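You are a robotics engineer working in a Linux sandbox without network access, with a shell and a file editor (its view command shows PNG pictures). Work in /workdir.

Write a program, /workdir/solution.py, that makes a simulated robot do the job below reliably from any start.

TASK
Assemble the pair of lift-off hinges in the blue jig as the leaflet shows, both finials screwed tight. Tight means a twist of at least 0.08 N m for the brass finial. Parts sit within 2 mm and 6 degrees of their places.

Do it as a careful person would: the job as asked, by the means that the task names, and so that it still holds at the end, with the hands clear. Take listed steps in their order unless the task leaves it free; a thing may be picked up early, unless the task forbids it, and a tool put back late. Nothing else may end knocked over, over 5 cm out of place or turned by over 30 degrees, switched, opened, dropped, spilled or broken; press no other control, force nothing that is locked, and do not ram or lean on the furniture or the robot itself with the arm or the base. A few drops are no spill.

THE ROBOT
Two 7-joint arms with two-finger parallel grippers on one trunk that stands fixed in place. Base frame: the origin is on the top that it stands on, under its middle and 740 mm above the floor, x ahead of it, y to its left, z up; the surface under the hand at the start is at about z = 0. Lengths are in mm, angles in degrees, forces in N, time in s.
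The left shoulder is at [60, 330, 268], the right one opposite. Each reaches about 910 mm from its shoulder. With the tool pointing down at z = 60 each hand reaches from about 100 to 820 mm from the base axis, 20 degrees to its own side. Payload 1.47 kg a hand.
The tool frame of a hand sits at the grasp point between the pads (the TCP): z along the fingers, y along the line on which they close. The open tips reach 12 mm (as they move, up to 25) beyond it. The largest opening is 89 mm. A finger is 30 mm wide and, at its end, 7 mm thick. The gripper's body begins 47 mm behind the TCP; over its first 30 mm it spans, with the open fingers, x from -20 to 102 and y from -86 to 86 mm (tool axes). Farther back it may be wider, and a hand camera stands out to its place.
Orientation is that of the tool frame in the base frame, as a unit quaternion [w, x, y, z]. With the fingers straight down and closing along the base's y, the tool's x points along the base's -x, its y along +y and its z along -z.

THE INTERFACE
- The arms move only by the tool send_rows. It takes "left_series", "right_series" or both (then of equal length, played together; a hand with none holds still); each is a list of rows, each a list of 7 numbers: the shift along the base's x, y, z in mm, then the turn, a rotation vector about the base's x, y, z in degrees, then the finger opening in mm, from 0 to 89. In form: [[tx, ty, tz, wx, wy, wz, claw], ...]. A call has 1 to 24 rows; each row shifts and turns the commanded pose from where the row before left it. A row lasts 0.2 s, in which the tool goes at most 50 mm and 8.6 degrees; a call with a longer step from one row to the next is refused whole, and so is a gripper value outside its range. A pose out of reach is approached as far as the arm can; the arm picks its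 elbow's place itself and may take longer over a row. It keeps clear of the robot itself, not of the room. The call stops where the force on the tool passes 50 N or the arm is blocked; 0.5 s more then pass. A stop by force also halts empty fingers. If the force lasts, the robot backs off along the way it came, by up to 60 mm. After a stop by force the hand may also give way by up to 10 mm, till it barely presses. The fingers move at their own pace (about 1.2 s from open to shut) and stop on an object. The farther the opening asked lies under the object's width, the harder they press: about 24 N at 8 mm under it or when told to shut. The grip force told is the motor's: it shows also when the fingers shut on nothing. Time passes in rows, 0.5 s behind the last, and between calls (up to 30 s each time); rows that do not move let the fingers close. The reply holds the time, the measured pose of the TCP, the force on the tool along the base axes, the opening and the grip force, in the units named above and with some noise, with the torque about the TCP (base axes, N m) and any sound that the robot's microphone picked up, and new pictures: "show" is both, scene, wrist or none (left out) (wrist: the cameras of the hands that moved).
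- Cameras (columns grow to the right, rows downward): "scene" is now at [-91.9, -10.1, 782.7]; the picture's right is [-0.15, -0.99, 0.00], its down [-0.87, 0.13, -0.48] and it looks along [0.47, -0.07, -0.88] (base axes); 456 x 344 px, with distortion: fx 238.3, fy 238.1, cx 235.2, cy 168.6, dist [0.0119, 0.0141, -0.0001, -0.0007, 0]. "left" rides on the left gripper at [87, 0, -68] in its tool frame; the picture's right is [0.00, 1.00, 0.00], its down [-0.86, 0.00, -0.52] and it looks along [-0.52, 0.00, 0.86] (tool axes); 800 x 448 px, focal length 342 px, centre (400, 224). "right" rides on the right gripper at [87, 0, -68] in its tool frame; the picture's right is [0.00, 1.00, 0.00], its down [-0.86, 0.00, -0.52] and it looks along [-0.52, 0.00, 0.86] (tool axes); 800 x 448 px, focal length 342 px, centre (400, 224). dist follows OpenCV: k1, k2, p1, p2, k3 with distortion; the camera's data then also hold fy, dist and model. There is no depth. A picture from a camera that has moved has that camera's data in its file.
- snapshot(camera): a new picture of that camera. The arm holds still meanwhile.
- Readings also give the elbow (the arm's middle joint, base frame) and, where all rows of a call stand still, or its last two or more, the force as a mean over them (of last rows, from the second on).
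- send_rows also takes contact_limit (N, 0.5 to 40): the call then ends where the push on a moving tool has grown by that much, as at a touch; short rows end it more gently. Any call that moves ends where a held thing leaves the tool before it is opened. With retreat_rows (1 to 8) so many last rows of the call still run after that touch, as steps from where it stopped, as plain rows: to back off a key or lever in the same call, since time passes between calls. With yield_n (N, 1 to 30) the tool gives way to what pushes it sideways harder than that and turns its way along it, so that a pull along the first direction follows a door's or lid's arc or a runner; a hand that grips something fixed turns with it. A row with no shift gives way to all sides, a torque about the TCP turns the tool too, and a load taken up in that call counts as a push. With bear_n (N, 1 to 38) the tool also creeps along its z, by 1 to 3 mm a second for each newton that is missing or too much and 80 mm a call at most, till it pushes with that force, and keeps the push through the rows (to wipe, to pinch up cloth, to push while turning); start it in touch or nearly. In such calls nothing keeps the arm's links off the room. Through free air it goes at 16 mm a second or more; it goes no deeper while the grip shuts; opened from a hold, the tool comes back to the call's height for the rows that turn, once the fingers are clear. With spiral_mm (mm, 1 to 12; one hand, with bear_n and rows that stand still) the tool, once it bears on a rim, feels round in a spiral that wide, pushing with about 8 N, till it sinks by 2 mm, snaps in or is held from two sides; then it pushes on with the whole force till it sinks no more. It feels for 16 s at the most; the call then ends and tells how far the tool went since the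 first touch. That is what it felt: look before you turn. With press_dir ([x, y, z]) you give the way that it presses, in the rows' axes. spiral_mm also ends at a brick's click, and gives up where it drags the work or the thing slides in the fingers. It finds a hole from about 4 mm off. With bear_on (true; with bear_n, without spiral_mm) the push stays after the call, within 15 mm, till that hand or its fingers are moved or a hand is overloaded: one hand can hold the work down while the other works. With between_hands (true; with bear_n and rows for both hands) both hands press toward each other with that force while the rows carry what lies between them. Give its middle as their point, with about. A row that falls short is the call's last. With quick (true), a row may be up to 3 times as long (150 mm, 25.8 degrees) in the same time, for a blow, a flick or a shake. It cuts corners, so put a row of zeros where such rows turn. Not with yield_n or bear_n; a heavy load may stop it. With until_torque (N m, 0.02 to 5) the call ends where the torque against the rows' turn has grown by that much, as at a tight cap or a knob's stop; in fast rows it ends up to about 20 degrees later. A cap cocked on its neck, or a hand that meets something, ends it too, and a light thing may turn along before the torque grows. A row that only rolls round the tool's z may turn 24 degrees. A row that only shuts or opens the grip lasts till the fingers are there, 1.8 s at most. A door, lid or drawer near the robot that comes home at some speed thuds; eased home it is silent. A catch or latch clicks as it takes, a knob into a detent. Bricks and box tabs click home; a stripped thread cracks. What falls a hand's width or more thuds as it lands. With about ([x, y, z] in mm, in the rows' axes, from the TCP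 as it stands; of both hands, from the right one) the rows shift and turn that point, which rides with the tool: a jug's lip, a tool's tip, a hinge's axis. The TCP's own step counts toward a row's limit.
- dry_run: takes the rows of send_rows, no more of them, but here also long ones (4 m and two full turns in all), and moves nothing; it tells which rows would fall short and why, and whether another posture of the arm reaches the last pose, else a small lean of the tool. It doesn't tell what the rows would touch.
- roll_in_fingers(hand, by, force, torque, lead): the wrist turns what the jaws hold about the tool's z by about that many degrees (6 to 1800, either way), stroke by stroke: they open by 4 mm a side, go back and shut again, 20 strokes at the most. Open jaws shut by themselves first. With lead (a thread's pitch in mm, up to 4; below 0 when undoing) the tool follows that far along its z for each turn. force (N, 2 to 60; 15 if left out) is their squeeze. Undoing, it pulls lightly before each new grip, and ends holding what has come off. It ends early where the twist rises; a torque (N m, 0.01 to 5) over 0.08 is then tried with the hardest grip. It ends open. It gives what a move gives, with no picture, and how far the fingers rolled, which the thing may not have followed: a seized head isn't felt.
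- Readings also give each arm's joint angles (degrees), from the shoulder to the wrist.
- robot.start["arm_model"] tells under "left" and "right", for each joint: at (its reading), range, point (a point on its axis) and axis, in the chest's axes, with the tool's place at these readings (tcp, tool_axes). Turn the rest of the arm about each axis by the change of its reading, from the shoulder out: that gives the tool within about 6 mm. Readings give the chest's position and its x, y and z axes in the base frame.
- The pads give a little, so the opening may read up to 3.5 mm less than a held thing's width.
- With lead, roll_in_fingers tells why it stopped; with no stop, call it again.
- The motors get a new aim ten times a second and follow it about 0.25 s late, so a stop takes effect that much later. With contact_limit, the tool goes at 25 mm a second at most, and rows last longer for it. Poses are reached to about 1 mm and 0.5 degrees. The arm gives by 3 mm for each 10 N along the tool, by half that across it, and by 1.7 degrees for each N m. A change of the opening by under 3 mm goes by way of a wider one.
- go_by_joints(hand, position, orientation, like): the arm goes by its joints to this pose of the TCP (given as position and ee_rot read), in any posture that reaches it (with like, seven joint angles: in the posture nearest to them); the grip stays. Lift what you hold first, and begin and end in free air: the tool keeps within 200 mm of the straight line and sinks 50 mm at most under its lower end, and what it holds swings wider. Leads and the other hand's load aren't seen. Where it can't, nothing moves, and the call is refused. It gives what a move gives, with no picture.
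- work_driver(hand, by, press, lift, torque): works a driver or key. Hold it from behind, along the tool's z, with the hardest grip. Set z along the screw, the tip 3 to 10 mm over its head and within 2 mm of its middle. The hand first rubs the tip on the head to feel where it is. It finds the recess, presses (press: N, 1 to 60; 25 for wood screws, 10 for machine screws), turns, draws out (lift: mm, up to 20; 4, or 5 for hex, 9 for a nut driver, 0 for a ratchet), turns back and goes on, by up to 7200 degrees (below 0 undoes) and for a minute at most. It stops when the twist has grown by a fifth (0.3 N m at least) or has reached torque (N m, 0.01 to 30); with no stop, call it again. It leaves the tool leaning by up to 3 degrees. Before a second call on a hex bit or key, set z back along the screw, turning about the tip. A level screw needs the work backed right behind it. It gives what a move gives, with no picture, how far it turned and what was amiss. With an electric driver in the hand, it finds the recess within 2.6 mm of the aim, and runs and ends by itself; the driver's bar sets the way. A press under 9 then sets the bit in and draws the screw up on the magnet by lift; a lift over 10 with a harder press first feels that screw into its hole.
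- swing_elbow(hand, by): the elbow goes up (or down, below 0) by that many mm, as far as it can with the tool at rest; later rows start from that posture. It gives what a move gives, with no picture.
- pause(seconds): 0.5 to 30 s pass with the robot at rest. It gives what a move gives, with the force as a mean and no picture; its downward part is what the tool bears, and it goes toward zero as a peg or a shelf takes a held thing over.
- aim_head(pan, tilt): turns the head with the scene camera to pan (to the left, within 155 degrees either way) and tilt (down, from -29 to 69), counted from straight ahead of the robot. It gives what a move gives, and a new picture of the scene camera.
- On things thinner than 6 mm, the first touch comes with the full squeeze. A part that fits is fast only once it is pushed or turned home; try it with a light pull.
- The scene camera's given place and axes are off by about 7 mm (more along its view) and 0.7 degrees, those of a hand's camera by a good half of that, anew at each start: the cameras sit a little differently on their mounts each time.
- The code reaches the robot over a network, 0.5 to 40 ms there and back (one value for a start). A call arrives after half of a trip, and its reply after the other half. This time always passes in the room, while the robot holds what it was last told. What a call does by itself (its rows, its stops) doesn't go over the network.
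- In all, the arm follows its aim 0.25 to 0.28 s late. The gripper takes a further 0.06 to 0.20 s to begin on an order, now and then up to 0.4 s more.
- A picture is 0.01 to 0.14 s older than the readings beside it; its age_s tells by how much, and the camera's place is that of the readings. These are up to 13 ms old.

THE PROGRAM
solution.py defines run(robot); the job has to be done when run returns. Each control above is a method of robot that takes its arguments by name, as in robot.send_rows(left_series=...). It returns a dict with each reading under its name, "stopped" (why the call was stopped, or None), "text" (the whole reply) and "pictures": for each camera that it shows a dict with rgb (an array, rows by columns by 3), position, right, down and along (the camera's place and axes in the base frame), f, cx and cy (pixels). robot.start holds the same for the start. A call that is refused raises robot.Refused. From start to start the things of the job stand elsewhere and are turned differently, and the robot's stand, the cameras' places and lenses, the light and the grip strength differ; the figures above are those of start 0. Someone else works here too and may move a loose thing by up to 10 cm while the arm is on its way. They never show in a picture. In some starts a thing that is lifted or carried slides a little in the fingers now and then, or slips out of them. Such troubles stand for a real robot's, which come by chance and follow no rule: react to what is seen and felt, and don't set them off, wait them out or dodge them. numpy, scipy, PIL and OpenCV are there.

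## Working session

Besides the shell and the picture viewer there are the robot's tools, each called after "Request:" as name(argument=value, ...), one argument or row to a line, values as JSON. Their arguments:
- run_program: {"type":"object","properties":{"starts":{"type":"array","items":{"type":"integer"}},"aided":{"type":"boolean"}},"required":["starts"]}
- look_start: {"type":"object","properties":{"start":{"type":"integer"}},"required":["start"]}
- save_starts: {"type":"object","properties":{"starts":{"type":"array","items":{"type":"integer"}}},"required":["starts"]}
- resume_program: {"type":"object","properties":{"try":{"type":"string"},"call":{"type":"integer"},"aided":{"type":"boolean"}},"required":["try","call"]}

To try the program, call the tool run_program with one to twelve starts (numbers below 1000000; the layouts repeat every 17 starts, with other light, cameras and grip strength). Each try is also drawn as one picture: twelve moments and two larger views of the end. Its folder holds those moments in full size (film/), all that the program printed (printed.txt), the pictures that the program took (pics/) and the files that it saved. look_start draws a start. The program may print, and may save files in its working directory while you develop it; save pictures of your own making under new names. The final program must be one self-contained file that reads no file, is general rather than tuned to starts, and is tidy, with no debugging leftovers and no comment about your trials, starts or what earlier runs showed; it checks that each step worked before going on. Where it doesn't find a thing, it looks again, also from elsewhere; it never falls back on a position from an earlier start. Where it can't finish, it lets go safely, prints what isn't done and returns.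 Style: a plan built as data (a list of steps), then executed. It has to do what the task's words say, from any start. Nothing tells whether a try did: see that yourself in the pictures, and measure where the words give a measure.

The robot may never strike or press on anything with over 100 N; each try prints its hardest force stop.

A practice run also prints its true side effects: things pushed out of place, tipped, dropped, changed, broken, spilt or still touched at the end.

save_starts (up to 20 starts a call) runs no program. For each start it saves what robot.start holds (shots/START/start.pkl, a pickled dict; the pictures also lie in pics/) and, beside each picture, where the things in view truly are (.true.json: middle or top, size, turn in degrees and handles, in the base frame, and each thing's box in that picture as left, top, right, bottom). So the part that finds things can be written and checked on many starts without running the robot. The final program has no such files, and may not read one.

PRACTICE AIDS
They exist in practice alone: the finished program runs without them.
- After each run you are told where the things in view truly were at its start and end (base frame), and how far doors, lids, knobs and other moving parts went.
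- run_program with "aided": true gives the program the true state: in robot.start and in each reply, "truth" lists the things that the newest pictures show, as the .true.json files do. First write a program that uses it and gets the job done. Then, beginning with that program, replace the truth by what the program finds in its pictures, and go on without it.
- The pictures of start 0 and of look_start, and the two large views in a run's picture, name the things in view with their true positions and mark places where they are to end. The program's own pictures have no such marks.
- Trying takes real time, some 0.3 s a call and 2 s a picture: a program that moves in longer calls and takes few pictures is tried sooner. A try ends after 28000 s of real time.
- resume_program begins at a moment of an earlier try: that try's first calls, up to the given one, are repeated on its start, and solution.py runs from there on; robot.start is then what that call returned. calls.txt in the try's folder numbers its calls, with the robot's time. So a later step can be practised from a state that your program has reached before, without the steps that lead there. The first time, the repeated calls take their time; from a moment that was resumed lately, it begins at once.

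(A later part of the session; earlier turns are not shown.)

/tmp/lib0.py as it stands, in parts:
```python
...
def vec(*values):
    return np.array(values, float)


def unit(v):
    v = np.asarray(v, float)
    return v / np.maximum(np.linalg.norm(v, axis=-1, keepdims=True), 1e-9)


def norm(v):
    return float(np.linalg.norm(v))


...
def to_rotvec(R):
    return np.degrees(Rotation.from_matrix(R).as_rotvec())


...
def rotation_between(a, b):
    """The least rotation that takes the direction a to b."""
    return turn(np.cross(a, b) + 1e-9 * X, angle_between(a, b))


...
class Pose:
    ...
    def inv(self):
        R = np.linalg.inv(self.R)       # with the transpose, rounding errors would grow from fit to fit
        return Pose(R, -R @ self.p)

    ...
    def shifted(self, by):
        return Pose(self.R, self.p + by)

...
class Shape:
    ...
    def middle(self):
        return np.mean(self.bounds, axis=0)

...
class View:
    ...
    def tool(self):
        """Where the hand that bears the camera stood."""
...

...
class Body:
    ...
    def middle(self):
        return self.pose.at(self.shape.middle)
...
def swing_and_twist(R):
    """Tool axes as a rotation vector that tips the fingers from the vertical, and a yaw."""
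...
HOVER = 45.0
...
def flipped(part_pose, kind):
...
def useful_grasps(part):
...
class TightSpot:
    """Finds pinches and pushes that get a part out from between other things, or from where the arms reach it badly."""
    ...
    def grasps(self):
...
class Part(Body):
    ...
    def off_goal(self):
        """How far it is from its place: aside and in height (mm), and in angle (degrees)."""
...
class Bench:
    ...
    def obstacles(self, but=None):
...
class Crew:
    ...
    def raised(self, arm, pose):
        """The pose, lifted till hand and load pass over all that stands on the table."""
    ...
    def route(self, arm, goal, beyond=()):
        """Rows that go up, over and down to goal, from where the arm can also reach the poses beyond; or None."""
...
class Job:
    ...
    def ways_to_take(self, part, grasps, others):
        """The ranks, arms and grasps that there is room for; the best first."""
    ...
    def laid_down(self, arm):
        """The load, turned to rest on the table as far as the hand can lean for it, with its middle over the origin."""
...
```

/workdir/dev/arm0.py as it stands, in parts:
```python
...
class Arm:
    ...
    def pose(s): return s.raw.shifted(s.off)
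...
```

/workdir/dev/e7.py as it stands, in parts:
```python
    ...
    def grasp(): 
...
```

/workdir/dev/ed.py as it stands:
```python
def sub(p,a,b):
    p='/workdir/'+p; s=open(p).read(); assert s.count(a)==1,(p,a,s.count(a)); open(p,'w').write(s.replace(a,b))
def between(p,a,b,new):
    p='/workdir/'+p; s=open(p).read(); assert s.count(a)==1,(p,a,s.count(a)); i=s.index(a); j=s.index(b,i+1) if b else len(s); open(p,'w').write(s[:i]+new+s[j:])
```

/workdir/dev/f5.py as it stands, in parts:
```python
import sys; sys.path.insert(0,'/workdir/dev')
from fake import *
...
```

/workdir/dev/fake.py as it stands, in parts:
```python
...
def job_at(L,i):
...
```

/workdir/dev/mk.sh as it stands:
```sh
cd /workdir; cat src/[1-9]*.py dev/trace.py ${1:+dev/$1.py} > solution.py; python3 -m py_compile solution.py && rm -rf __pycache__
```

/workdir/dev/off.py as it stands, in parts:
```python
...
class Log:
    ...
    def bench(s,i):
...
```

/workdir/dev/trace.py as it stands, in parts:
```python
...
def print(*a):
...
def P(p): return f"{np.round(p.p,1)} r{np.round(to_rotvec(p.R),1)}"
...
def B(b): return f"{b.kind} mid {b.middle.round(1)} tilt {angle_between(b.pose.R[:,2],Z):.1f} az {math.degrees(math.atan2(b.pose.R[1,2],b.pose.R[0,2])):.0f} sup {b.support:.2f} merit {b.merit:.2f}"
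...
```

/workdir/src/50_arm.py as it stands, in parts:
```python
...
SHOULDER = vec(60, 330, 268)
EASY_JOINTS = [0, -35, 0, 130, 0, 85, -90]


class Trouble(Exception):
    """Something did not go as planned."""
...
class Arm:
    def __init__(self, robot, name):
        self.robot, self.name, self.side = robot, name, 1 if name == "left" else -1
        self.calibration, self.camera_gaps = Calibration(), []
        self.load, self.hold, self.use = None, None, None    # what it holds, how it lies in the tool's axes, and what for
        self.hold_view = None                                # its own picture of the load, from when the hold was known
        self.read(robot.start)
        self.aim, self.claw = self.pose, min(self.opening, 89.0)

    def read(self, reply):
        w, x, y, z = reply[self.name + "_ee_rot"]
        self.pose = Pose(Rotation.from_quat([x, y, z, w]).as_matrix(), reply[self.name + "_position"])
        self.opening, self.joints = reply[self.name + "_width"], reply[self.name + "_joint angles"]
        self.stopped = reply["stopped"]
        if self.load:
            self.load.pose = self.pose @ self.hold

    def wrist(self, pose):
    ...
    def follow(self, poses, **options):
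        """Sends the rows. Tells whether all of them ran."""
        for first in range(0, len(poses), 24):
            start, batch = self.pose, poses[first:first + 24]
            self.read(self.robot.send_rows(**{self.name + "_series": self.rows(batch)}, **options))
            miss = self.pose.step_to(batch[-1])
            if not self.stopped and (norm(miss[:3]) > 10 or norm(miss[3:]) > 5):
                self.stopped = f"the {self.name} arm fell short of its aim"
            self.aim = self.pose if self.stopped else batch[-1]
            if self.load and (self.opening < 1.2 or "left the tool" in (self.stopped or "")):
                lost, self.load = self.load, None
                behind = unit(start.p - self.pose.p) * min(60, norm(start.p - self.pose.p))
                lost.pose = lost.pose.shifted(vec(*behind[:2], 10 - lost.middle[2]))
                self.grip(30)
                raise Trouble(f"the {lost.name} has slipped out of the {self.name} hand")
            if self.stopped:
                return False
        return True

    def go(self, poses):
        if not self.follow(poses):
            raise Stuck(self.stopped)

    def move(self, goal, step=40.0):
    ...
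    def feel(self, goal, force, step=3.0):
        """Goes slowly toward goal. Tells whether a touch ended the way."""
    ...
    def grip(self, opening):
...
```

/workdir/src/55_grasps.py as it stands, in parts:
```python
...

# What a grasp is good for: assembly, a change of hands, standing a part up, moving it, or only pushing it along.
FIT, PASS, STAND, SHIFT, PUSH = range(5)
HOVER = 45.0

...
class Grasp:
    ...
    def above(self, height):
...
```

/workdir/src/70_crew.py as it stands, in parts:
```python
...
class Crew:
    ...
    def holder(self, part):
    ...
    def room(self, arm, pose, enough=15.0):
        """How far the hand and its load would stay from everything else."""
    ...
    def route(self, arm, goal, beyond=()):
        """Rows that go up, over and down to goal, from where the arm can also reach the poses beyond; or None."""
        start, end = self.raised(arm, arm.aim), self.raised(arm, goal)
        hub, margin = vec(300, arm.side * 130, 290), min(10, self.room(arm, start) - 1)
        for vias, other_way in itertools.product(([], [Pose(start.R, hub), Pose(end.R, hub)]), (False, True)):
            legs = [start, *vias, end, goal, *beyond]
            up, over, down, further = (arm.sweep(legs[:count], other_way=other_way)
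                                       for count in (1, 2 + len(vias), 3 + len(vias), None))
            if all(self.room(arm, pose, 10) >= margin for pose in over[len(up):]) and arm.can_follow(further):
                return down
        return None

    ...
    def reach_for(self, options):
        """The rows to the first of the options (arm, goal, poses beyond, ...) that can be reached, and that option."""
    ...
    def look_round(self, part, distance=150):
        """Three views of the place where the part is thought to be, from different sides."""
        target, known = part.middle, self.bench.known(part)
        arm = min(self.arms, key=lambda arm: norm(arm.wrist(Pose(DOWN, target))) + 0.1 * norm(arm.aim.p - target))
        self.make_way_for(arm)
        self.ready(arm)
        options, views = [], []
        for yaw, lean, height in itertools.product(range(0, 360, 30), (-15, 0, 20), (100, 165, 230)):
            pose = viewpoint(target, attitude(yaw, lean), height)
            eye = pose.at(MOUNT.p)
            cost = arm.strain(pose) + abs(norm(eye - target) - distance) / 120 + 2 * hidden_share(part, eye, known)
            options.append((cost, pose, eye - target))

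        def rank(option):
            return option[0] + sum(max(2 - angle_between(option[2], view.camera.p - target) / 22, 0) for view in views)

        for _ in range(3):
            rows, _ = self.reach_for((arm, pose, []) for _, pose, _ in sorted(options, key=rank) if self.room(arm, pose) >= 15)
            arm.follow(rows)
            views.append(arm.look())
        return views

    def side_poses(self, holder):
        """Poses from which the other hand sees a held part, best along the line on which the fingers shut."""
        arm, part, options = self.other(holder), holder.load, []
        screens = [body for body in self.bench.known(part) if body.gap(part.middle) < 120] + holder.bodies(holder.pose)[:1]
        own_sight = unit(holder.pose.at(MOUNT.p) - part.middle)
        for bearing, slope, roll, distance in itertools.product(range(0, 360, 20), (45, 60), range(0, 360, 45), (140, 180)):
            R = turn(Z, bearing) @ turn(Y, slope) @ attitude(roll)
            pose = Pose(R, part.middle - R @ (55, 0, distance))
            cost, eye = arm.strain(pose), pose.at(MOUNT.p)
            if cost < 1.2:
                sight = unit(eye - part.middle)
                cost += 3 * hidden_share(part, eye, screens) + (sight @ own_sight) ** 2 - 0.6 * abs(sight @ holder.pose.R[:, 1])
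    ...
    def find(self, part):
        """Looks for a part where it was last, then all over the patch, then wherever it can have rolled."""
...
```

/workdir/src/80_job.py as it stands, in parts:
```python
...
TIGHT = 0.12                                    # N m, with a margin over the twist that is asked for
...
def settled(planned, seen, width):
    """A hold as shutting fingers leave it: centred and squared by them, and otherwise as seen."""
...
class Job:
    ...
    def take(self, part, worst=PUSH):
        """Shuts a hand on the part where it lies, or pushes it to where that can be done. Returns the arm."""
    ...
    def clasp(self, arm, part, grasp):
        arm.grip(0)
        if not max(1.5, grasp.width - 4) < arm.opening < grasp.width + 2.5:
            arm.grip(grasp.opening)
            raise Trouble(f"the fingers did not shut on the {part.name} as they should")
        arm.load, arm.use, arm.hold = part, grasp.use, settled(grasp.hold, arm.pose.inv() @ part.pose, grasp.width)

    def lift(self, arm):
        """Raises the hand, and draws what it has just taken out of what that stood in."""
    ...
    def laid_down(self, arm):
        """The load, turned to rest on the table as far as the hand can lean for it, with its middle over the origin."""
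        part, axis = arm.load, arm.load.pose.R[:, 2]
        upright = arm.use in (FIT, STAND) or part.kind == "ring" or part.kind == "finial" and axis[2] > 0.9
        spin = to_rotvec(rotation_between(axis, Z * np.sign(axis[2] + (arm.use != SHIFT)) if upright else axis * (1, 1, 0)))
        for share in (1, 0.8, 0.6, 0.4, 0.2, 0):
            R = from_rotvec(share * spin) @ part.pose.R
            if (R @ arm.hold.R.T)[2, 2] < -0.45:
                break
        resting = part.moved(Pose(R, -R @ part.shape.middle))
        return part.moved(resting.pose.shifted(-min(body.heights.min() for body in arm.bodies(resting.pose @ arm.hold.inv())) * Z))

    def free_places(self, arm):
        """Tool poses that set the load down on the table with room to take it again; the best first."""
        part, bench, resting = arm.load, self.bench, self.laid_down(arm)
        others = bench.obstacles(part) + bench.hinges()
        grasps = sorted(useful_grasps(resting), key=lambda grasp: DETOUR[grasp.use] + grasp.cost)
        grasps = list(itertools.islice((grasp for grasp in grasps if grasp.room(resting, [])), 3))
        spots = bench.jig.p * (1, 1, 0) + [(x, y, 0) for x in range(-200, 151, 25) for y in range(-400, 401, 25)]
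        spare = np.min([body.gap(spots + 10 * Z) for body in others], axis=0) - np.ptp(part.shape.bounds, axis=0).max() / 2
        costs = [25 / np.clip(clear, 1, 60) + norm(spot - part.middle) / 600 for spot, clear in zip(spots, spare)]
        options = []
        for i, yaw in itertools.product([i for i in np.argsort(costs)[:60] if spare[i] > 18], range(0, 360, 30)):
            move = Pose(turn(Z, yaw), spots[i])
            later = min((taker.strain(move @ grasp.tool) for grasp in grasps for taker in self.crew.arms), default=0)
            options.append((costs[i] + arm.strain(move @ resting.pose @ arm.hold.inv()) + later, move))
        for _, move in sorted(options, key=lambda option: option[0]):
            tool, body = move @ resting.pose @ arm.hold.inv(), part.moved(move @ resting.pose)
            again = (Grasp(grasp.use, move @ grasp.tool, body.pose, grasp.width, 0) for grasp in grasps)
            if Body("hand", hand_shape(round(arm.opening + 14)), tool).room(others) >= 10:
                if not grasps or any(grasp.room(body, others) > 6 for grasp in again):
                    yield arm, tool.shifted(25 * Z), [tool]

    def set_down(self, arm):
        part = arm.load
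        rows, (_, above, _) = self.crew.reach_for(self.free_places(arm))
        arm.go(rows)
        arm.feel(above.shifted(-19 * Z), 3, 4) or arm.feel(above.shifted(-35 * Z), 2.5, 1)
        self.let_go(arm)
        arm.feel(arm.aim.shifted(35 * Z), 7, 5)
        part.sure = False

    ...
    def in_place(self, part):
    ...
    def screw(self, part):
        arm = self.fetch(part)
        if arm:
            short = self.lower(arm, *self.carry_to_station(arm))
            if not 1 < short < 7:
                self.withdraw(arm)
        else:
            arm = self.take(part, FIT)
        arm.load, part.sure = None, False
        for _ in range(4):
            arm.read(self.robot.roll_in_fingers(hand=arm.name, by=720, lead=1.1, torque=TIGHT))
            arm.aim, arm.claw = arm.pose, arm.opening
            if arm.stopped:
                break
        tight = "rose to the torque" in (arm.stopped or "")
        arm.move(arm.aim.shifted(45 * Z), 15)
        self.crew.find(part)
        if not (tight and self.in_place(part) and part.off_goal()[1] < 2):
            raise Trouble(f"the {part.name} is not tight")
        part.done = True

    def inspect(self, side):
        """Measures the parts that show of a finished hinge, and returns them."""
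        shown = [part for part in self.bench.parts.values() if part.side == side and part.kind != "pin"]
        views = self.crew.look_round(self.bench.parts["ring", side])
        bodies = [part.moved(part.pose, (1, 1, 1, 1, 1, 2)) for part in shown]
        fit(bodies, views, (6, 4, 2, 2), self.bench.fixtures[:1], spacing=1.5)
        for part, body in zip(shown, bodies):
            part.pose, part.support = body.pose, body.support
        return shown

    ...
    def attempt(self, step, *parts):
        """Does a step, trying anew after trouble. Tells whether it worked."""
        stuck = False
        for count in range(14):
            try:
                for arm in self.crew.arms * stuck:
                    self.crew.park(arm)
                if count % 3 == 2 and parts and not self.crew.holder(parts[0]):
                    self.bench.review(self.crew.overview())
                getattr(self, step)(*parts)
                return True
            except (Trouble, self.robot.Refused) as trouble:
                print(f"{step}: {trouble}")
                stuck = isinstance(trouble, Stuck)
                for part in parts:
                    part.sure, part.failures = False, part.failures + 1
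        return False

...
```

```bash
cd /workdir && cat > /tmp/e.py <<'E'
import sys; sys.path.insert(0,'/workdir/dev')
from ed import *
sub('src/55_grasps.py','''# What a grasp is good for: assembly, a change of hands, standing a part up, moving it, or only pushing it along.
FIT, PASS, STAND, SHIFT, PUSH = range(5)
''','')
sub('src/50_arm.py','''EASY_JOINTS = [0, -35, 0, 130, 0, 85, -90]
''','''EASY_JOINTS = [0, -35, 0, 130, 0, 85, -90]
# What a grasp is good for: assembly, a change of hands, standing a part up, moving it, or only pushing it along.
FIT, PASS, STAND, SHIFT, PUSH = range(5)
''')
sub('src/50_arm.py','''        self.hold_view = None                                # its own picture of the load, from when the hold was known
''','''        self.hold_width, self.hold_view = None, None         # the opening and its own picture, from when the hold was known
''')
between('src/50_arm.py','''            if self.load and (self.opening < 1.2''','''            if self.stopped:
                return False''','''            if self.load:
                self.watch_load(start, near_things=bool(options))
''')
sub('src/50_arm.py','''    def go(self, poses):''','''    def watch_load(self, start, near_things):
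        """Raises Trouble if the fingers have shut further. Near other things, it may be those that they hold now."""
        part, narrower = self.load, self.opening < self.hold_width - 2.5
        if self.opening < 1.2 or "left the tool" in (self.stopped or "") or narrower and near_things:
            behind = unit(start.p - self.pose.p) * min(60, norm(start.p - self.pose.p))
            self.load, part.pose = None, part.pose.shifted(vec(*behind[:2], 10 - part.middle[2]))
            self.grip(min(self.hold_width + 20, 89))
            raise Trouble(f"the {part.name} has slipped out of the {self.name} hand")
        if narrower:
            self.use, self.hold_width = SHIFT, self.opening
            raise Trouble(f"the {part.name} has turned in the {self.name} hand")

    def go(self, poses):''')
sub('src/80_job.py','''        arm.load, arm.use, arm.hold = part, grasp.use, settled(grasp.hold, arm.pose.inv() @ part.pose, grasp.width)
''','''        arm.load, arm.use, arm.hold_width = part, grasp.use, arm.opening
        arm.hold = settled(grasp.hold, arm.pose.inv() @ part.pose, grasp.width)
''')
sub('src/80_job.py','''        spin = to_rotvec(rotation_between(axis, Z * np.sign(axis[2] + (arm.use != SHIFT)) if upright else axis * (1, 1, 0)))
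''','''        lying = (axis + 0.2 * arm.pose.R[:, 0] * (axis @ arm.pose.R[:, 2]) * (abs(axis[2]) > 0.9)) * (1, 1, 0)
        spin = to_rotvec(rotation_between(axis, Z * np.sign(axis[2] + (arm.use != SHIFT)) if upright else lying))
''')
sub('src/80_job.py','yield arm, tool.shifted(25 * Z), [tool]','yield arm, tool.shifted(60 * Z), [tool]')
sub('src/80_job.py','''        rows, (_, above, _) = self.crew.reach_for(self.free_places(arm))
        arm.go(rows)
        arm.feel(above.shifted(-19 * Z), 3, 4) or arm.feel(above.shifted(-35 * Z), 2.5, 1)
''','''        rows, (_, _, (tool,)) = self.crew.reach_for(self.free_places(arm))
        arm.go(rows)
        if not arm.feel(tool.shifted(6 * Z), 3.5, 4):
            arm.feel(tool.shifted(-10 * Z), 2.5, 1)
''')
between('src/80_job.py','''        for _ in range(4):
            arm.read(self.robot.roll''','''    def inspect''','''        for _ in range(3):
            arm.read(self.robot.roll_in_fingers(hand=arm.name, by=720, lead=1.1, torque=TIGHT))
            arm.aim, arm.claw, ending = arm.pose, arm.opening, arm.stopped or ""
            if ending:
                break
        arm.move(arm.aim.shifted(45 * Z), 15)
        self.crew.find(part)
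        if self.in_place(part) and part.off_goal()[1] > 2.5 and not ending:
            arm = self.take(part, FIT)
            self.lift(arm)
            self.set_down(arm)
            raise Trouble(f"the {part.name} does not take the thread")
        if not ("rose to the torque" in ending and self.in_place(part) and part.off_goal()[1] < 2):
            raise Trouble(f"the {part.name} is not tight")
        part.done = True

''')
sub('src/80_job.py','''                if count % 3 == 2 and parts''','''                if count % 5 == 4 and parts and self.crew.holder(parts[0]):
                    self.set_down(self.crew.holder(parts[0]))
                if count % 3 == 2 and parts''')
sub('src/70_crew.py','''        hub, margin = vec(300, arm.side * 130, 290), min(10, self.room(arm, start) - 1)
''','''        hub, tight = vec(300, arm.side * 130, 290), ((start, self.room(arm, start)), (end, max(self.room(arm, end), 3)))

        def clear(pose):
            return self.room(arm, pose, 10) >= min(10, *(room - 1 + 0.05 * norm(pose.p - near.p) for near, room in tight))

''')
sub('src/70_crew.py','if all(self.room(arm, pose, 10) >= margin for pose in over[len(up):]) and','if all(map(clear, over[len(up):])) and')
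E
python3 /tmp/e.py; sed -n '/def route/,/return None/p' src/70_crew.py; cat dev/fake.py; cat dev/h3.py
```

```text
    def route(self, arm, goal, beyond=()):
        """Rows that go up, over and down to goal, from where the arm can also reach the poses beyond; or None."""
        start, end = self.raised(arm, arm.aim), self.raised(arm, goal)
        hub, tight = vec(300, arm.side * 130, 290), ((start, self.room(arm, start)), (end, max(self.room(arm, end), 3)))

        def clear(pose):
            return self.room(arm, pose, 10) >= min(10, *(room - 1 + 0.05 * norm(pose.p - near.p) for near, room in tight))

        for vias, other_way in itertools.product(([], [Pose(start.R, hub), Pose(end.R, hub)]), (False, True)):
            legs = [start, *vias, end, goal, *beyond]
            up, over, down, further = (arm.sweep(legs[:count], other_way=other_way)
                                       for count in (1, 2 + len(vias), 3 + len(vias), None))
            if all(map(clear, over[len(up):])) and arm.can_follow(further):
                return down
        return None
from off import *
class Fake:
    Refused=ValueError
    def __init__(s):
        s.start=pickle.load(open('/workdir/shots/0/start.pkl','rb'))
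    def dry_run(s,**k): return dict(text='every row is in reach')
def job_at(L,i):
    job=Job(Fake()); job.bench=job.crew.bench=L.bench(i)
    job.bench.limits=[]
    for arm in job.crew.arms:
        arm.pose=arm.aim=Pose(attitude(arm.side*90),(280,arm.side*np.clip(430+arm.side*job.bench.jig.p[1],380,520),320)); arm.opening=arm.claw=89; arm.joints=[0]*6+[-90]
    return job
from fake import *
import sys
for spec in sys.argv[1:]:
    run,i,kind,side=spec.split(','); i=int(i); L=Log(run)
    job=job_at(L,i); part=job.bench.parts[kind,int(side)]; print(spec,B(part)[:-20])
    others=job.bench.obstacles(part)
    t=time.time(); T=TightSpot(part,others,job.crew.arms); print(' now',round(T.awkwardness(Pose()),1),len(T.hands),len(T.slides),[(round(float(c),1),s.round()[:2].tolist()) for c,s in sorted(T.slides,key=lambda s:s[0])[:4]],round(time.time()-t))
    G=T.grasps(); ways=job.ways_to_take(part,G+useful_grasps(part),others)
    print(' bred',[sum(g.use==u for g in G) for u in (SHIFT,PUSH)],'with room',[len({id(g) for _,_,g in ways if g.use==u}) for u in range(5)],round(time.time()-t))
    seen=set()
    for r,arm,g in ways:
        if id(g) in seen or sum(1 for s in seen if s==g.use): continue
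        seen.add(g.use); sw,tw=swing_and_twist(g.tool.R)
        print('  ',round(r,1),arm.name,'use',g.use,'w',g.width,'open',round(g.opening),g.tool.p.round(),'lean',round(norm(sw)),'cost',round(g.cost,1),'strain',round(arm.strain(g.tool),1),'room',round(g.room(part,others),1),g.stroke,flush=True)
```

```bash
cd /workdir/dev && cat > w5.py <<'E'
from fake import *
def go(run,call,key,flip=False):
    L=Log(run); i=max(k for k,e in enumerate(L.e) if e['call']<=call)
    job=job_at(L,i); part=job.bench.parts[key]
    if flip: part.pose=flipped(part.pose,part.kind)
    print(run,i,B(part)[:-20]); others=job.bench.obstacles(part)
    ways=job.ways_to_take(part,useful_grasps(part),others); print(' plain',len(ways),[round(w[0],1) for w in ways[:3]])
    if not ways or ways[0][0]>12: ways+=job.ways_to_take(part,TightSpot(part,others,job.crew.arms).grasps(),others)
    ways.sort(key=lambda w:w[0])
    for r,arm,g in ways[:4]:
        arm.claw=g.opening; end=job.crew.raised(arm,g.above(HOVER))
        print('  ',round(r,1),arm.name,'use',g.use,'lean',round(norm(swing_and_twist(g.tool.R)[0])),'room',round(g.room(part,others),1),'end room',round(job.crew.room(arm,end),1),'route',bool(job.crew.route(arm,g.above(HOVER),[g.tool])))
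    if flip:
        r,arm,g=ways[0]; arm.load,arm.use,arm.hold,arm.pose,arm.opening=part,g.use,g.hold,g.tool,16.6
        b=job.laid_down(arm); print(B(b),(b.pose@arm.hold.inv()).R.round(2)); a=next(job.free_places(arm)); print(P(a[2][0]))
go('029_start53',107,('door leaf',1)); go('029_start35',395,('finial',1)); go('029_start59',429,('finial',1),True)
E
OMP_NUM_THREADS=1 python3 w5.py
```

```text
029_start53 20 door leaf mid [118.1  59.6   5.8] tilt 90.2 az 91
 plain 8 [np.float64(6.5), np.float64(6.6), np.float64(7.4)]
   6.5 left use 1 lean 0 room 1.8 end room 6.9 route True
   6.6 left use 1 lean 0 room 1.8 end room 6.9 route True
   7.4 right use 1 lean 0 room 1.8 end room 6.9 route True
   7.5 right use 1 lean 0 room 1.8 end room 6.9 route True
029_start35 72 finial mid [ 80.2 103.2   8.9] tilt 89.6 az 149
 plain 2 [np.float64(8.8), np.float64(9.9)]
   8.8 left use 2 lean 60 room 8.0 end room 15.0 route False
   9.9 right use 2 lean 60 room 8.0 end room 15.0 route False
029_start59 83 finial mid [449.5 315.   13.3] tilt 180.0 az 4
 plain 0 []
   12.3 left use 3 lean 2 room 8.0 end room 15.0 route True
   12.3 left use 3 lean 0 room 8.0 end room 15.0 route True
   12.3 left use 3 lean 0 room 8.0 end room 15.0 route True
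   12.3 left use 3 lean 5 room 8.0 end room 15.0 route True
finial mid [ 0.   0.  23.1] tilt 126.0 az 17 sup 0.00 merit 0.00 [[-0.14  0.62  0.77]
 [ 0.96 -0.11  0.27]
 [ 0.25  0.77 -0.58]]
[451.5 314.6  30.4] r[126.7   1.1  21. ]
```

```bash
cd /workdir/dev && sed -i "s/        b=job.laid_down(arm)/        part.pose=arm.pose@arm.hold; b=job.laid_down(arm)/; s/^go('029_start53'.*; go('029_start59'/go('029_start59'/" w5.py && OMP_NUM_THREADS=1 python3 w5.py | tail -5; cd ..; grep -n "finial" runs/029_start35/trace.txt | grep "recognise\|===" | head -14 | cut -c1-170; python3 - <<'E'
import sys; sys.path.insert(0,'/workdir/dev')
from ed import *
sub('src/80_job.py','for x in range(-200, 151, 25)','for x in range(-150, 151, 25)')
E
sh dev/mk.sh
```

```text
   12.3 left use 3 lean 0 room 8.0 end room 15.0 route True
finial mid [ 0.   0.  20.1] tilt 126.0 az -16 sup 0.00 merit 0.00 [[ 0.57 -0.27  0.78]
 [-0.16 -0.96 -0.22]
 [ 0.81 -0.   -0.59]]
[448.1 311.9  27.2] r[133.1 -56.3  67.8]
51:  recognise True finial mid [ 385.  -366.4   13.3] tilt 0.0 az 114 | true [385.0, -366.0, 13.0] yaw -16.0 tilt 0 (4.1s)
53:  recognise True finial mid [258.5 332.4   8.3] tilt 90.0 az 179 | true [259.0, 332.0, 8.0] yaw -92.0 tilt 90 (2.7s)
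54:=== make_room ['left finial'] c43 real 172
87:  recognise True finial mid [ 80.2 103.2   8.9] tilt 89.6 az 149 | true [81.0, 103.0, 8.0] yaw -121.0 tilt 90 (1.6s)
88:=== make_room ['right finial'] c75 real 539
123:  recognise True finial mid [ 429.7 -321.7   13.6] tilt 0.2 az 142 | true [430.0, -322.0, 13.0] yaw -106.0 tilt 0 (1.2s)
525:=== screw ['left finial'] c395 real 1020
540:  recognise True finial mid [ 80.1 103.2   9. ] tilt 89.4 az 149 | true [81.0, 103.0, 8.0] yaw -121.0 tilt 90 (1.1s)
572:  recognise True finial mid [ 80.4 103.9   8.6] tilt 90.0 az 149 | true [81.0, 103.0, 8.0] yaw -122.0 tilt 90 (1.2s)
605:  recognise True finial mid [ 78.8 105.1  13.9] tilt 0.3 az -35 | true [79.0, 105.0, 13.0] yaw -88.0 tilt 0 (1.1s)
648:  recognise True finial mid [280.5  46.9 118.5] tilt 0.1 az -143 | true [280.0, 47.0, 118.0] yaw 60.0 tilt 0 (0.8s)
649:=== screw ['right finial'] c501 real 1182
695:  recognise True finial mid [279.5 -86.  118.7] tilt 0.2 az 172 | true [279.0, -86.0, 118.0] yaw 149.0 tilt 0 (0.8s)
696:=== check ['left finial'] c534 real 1264
```

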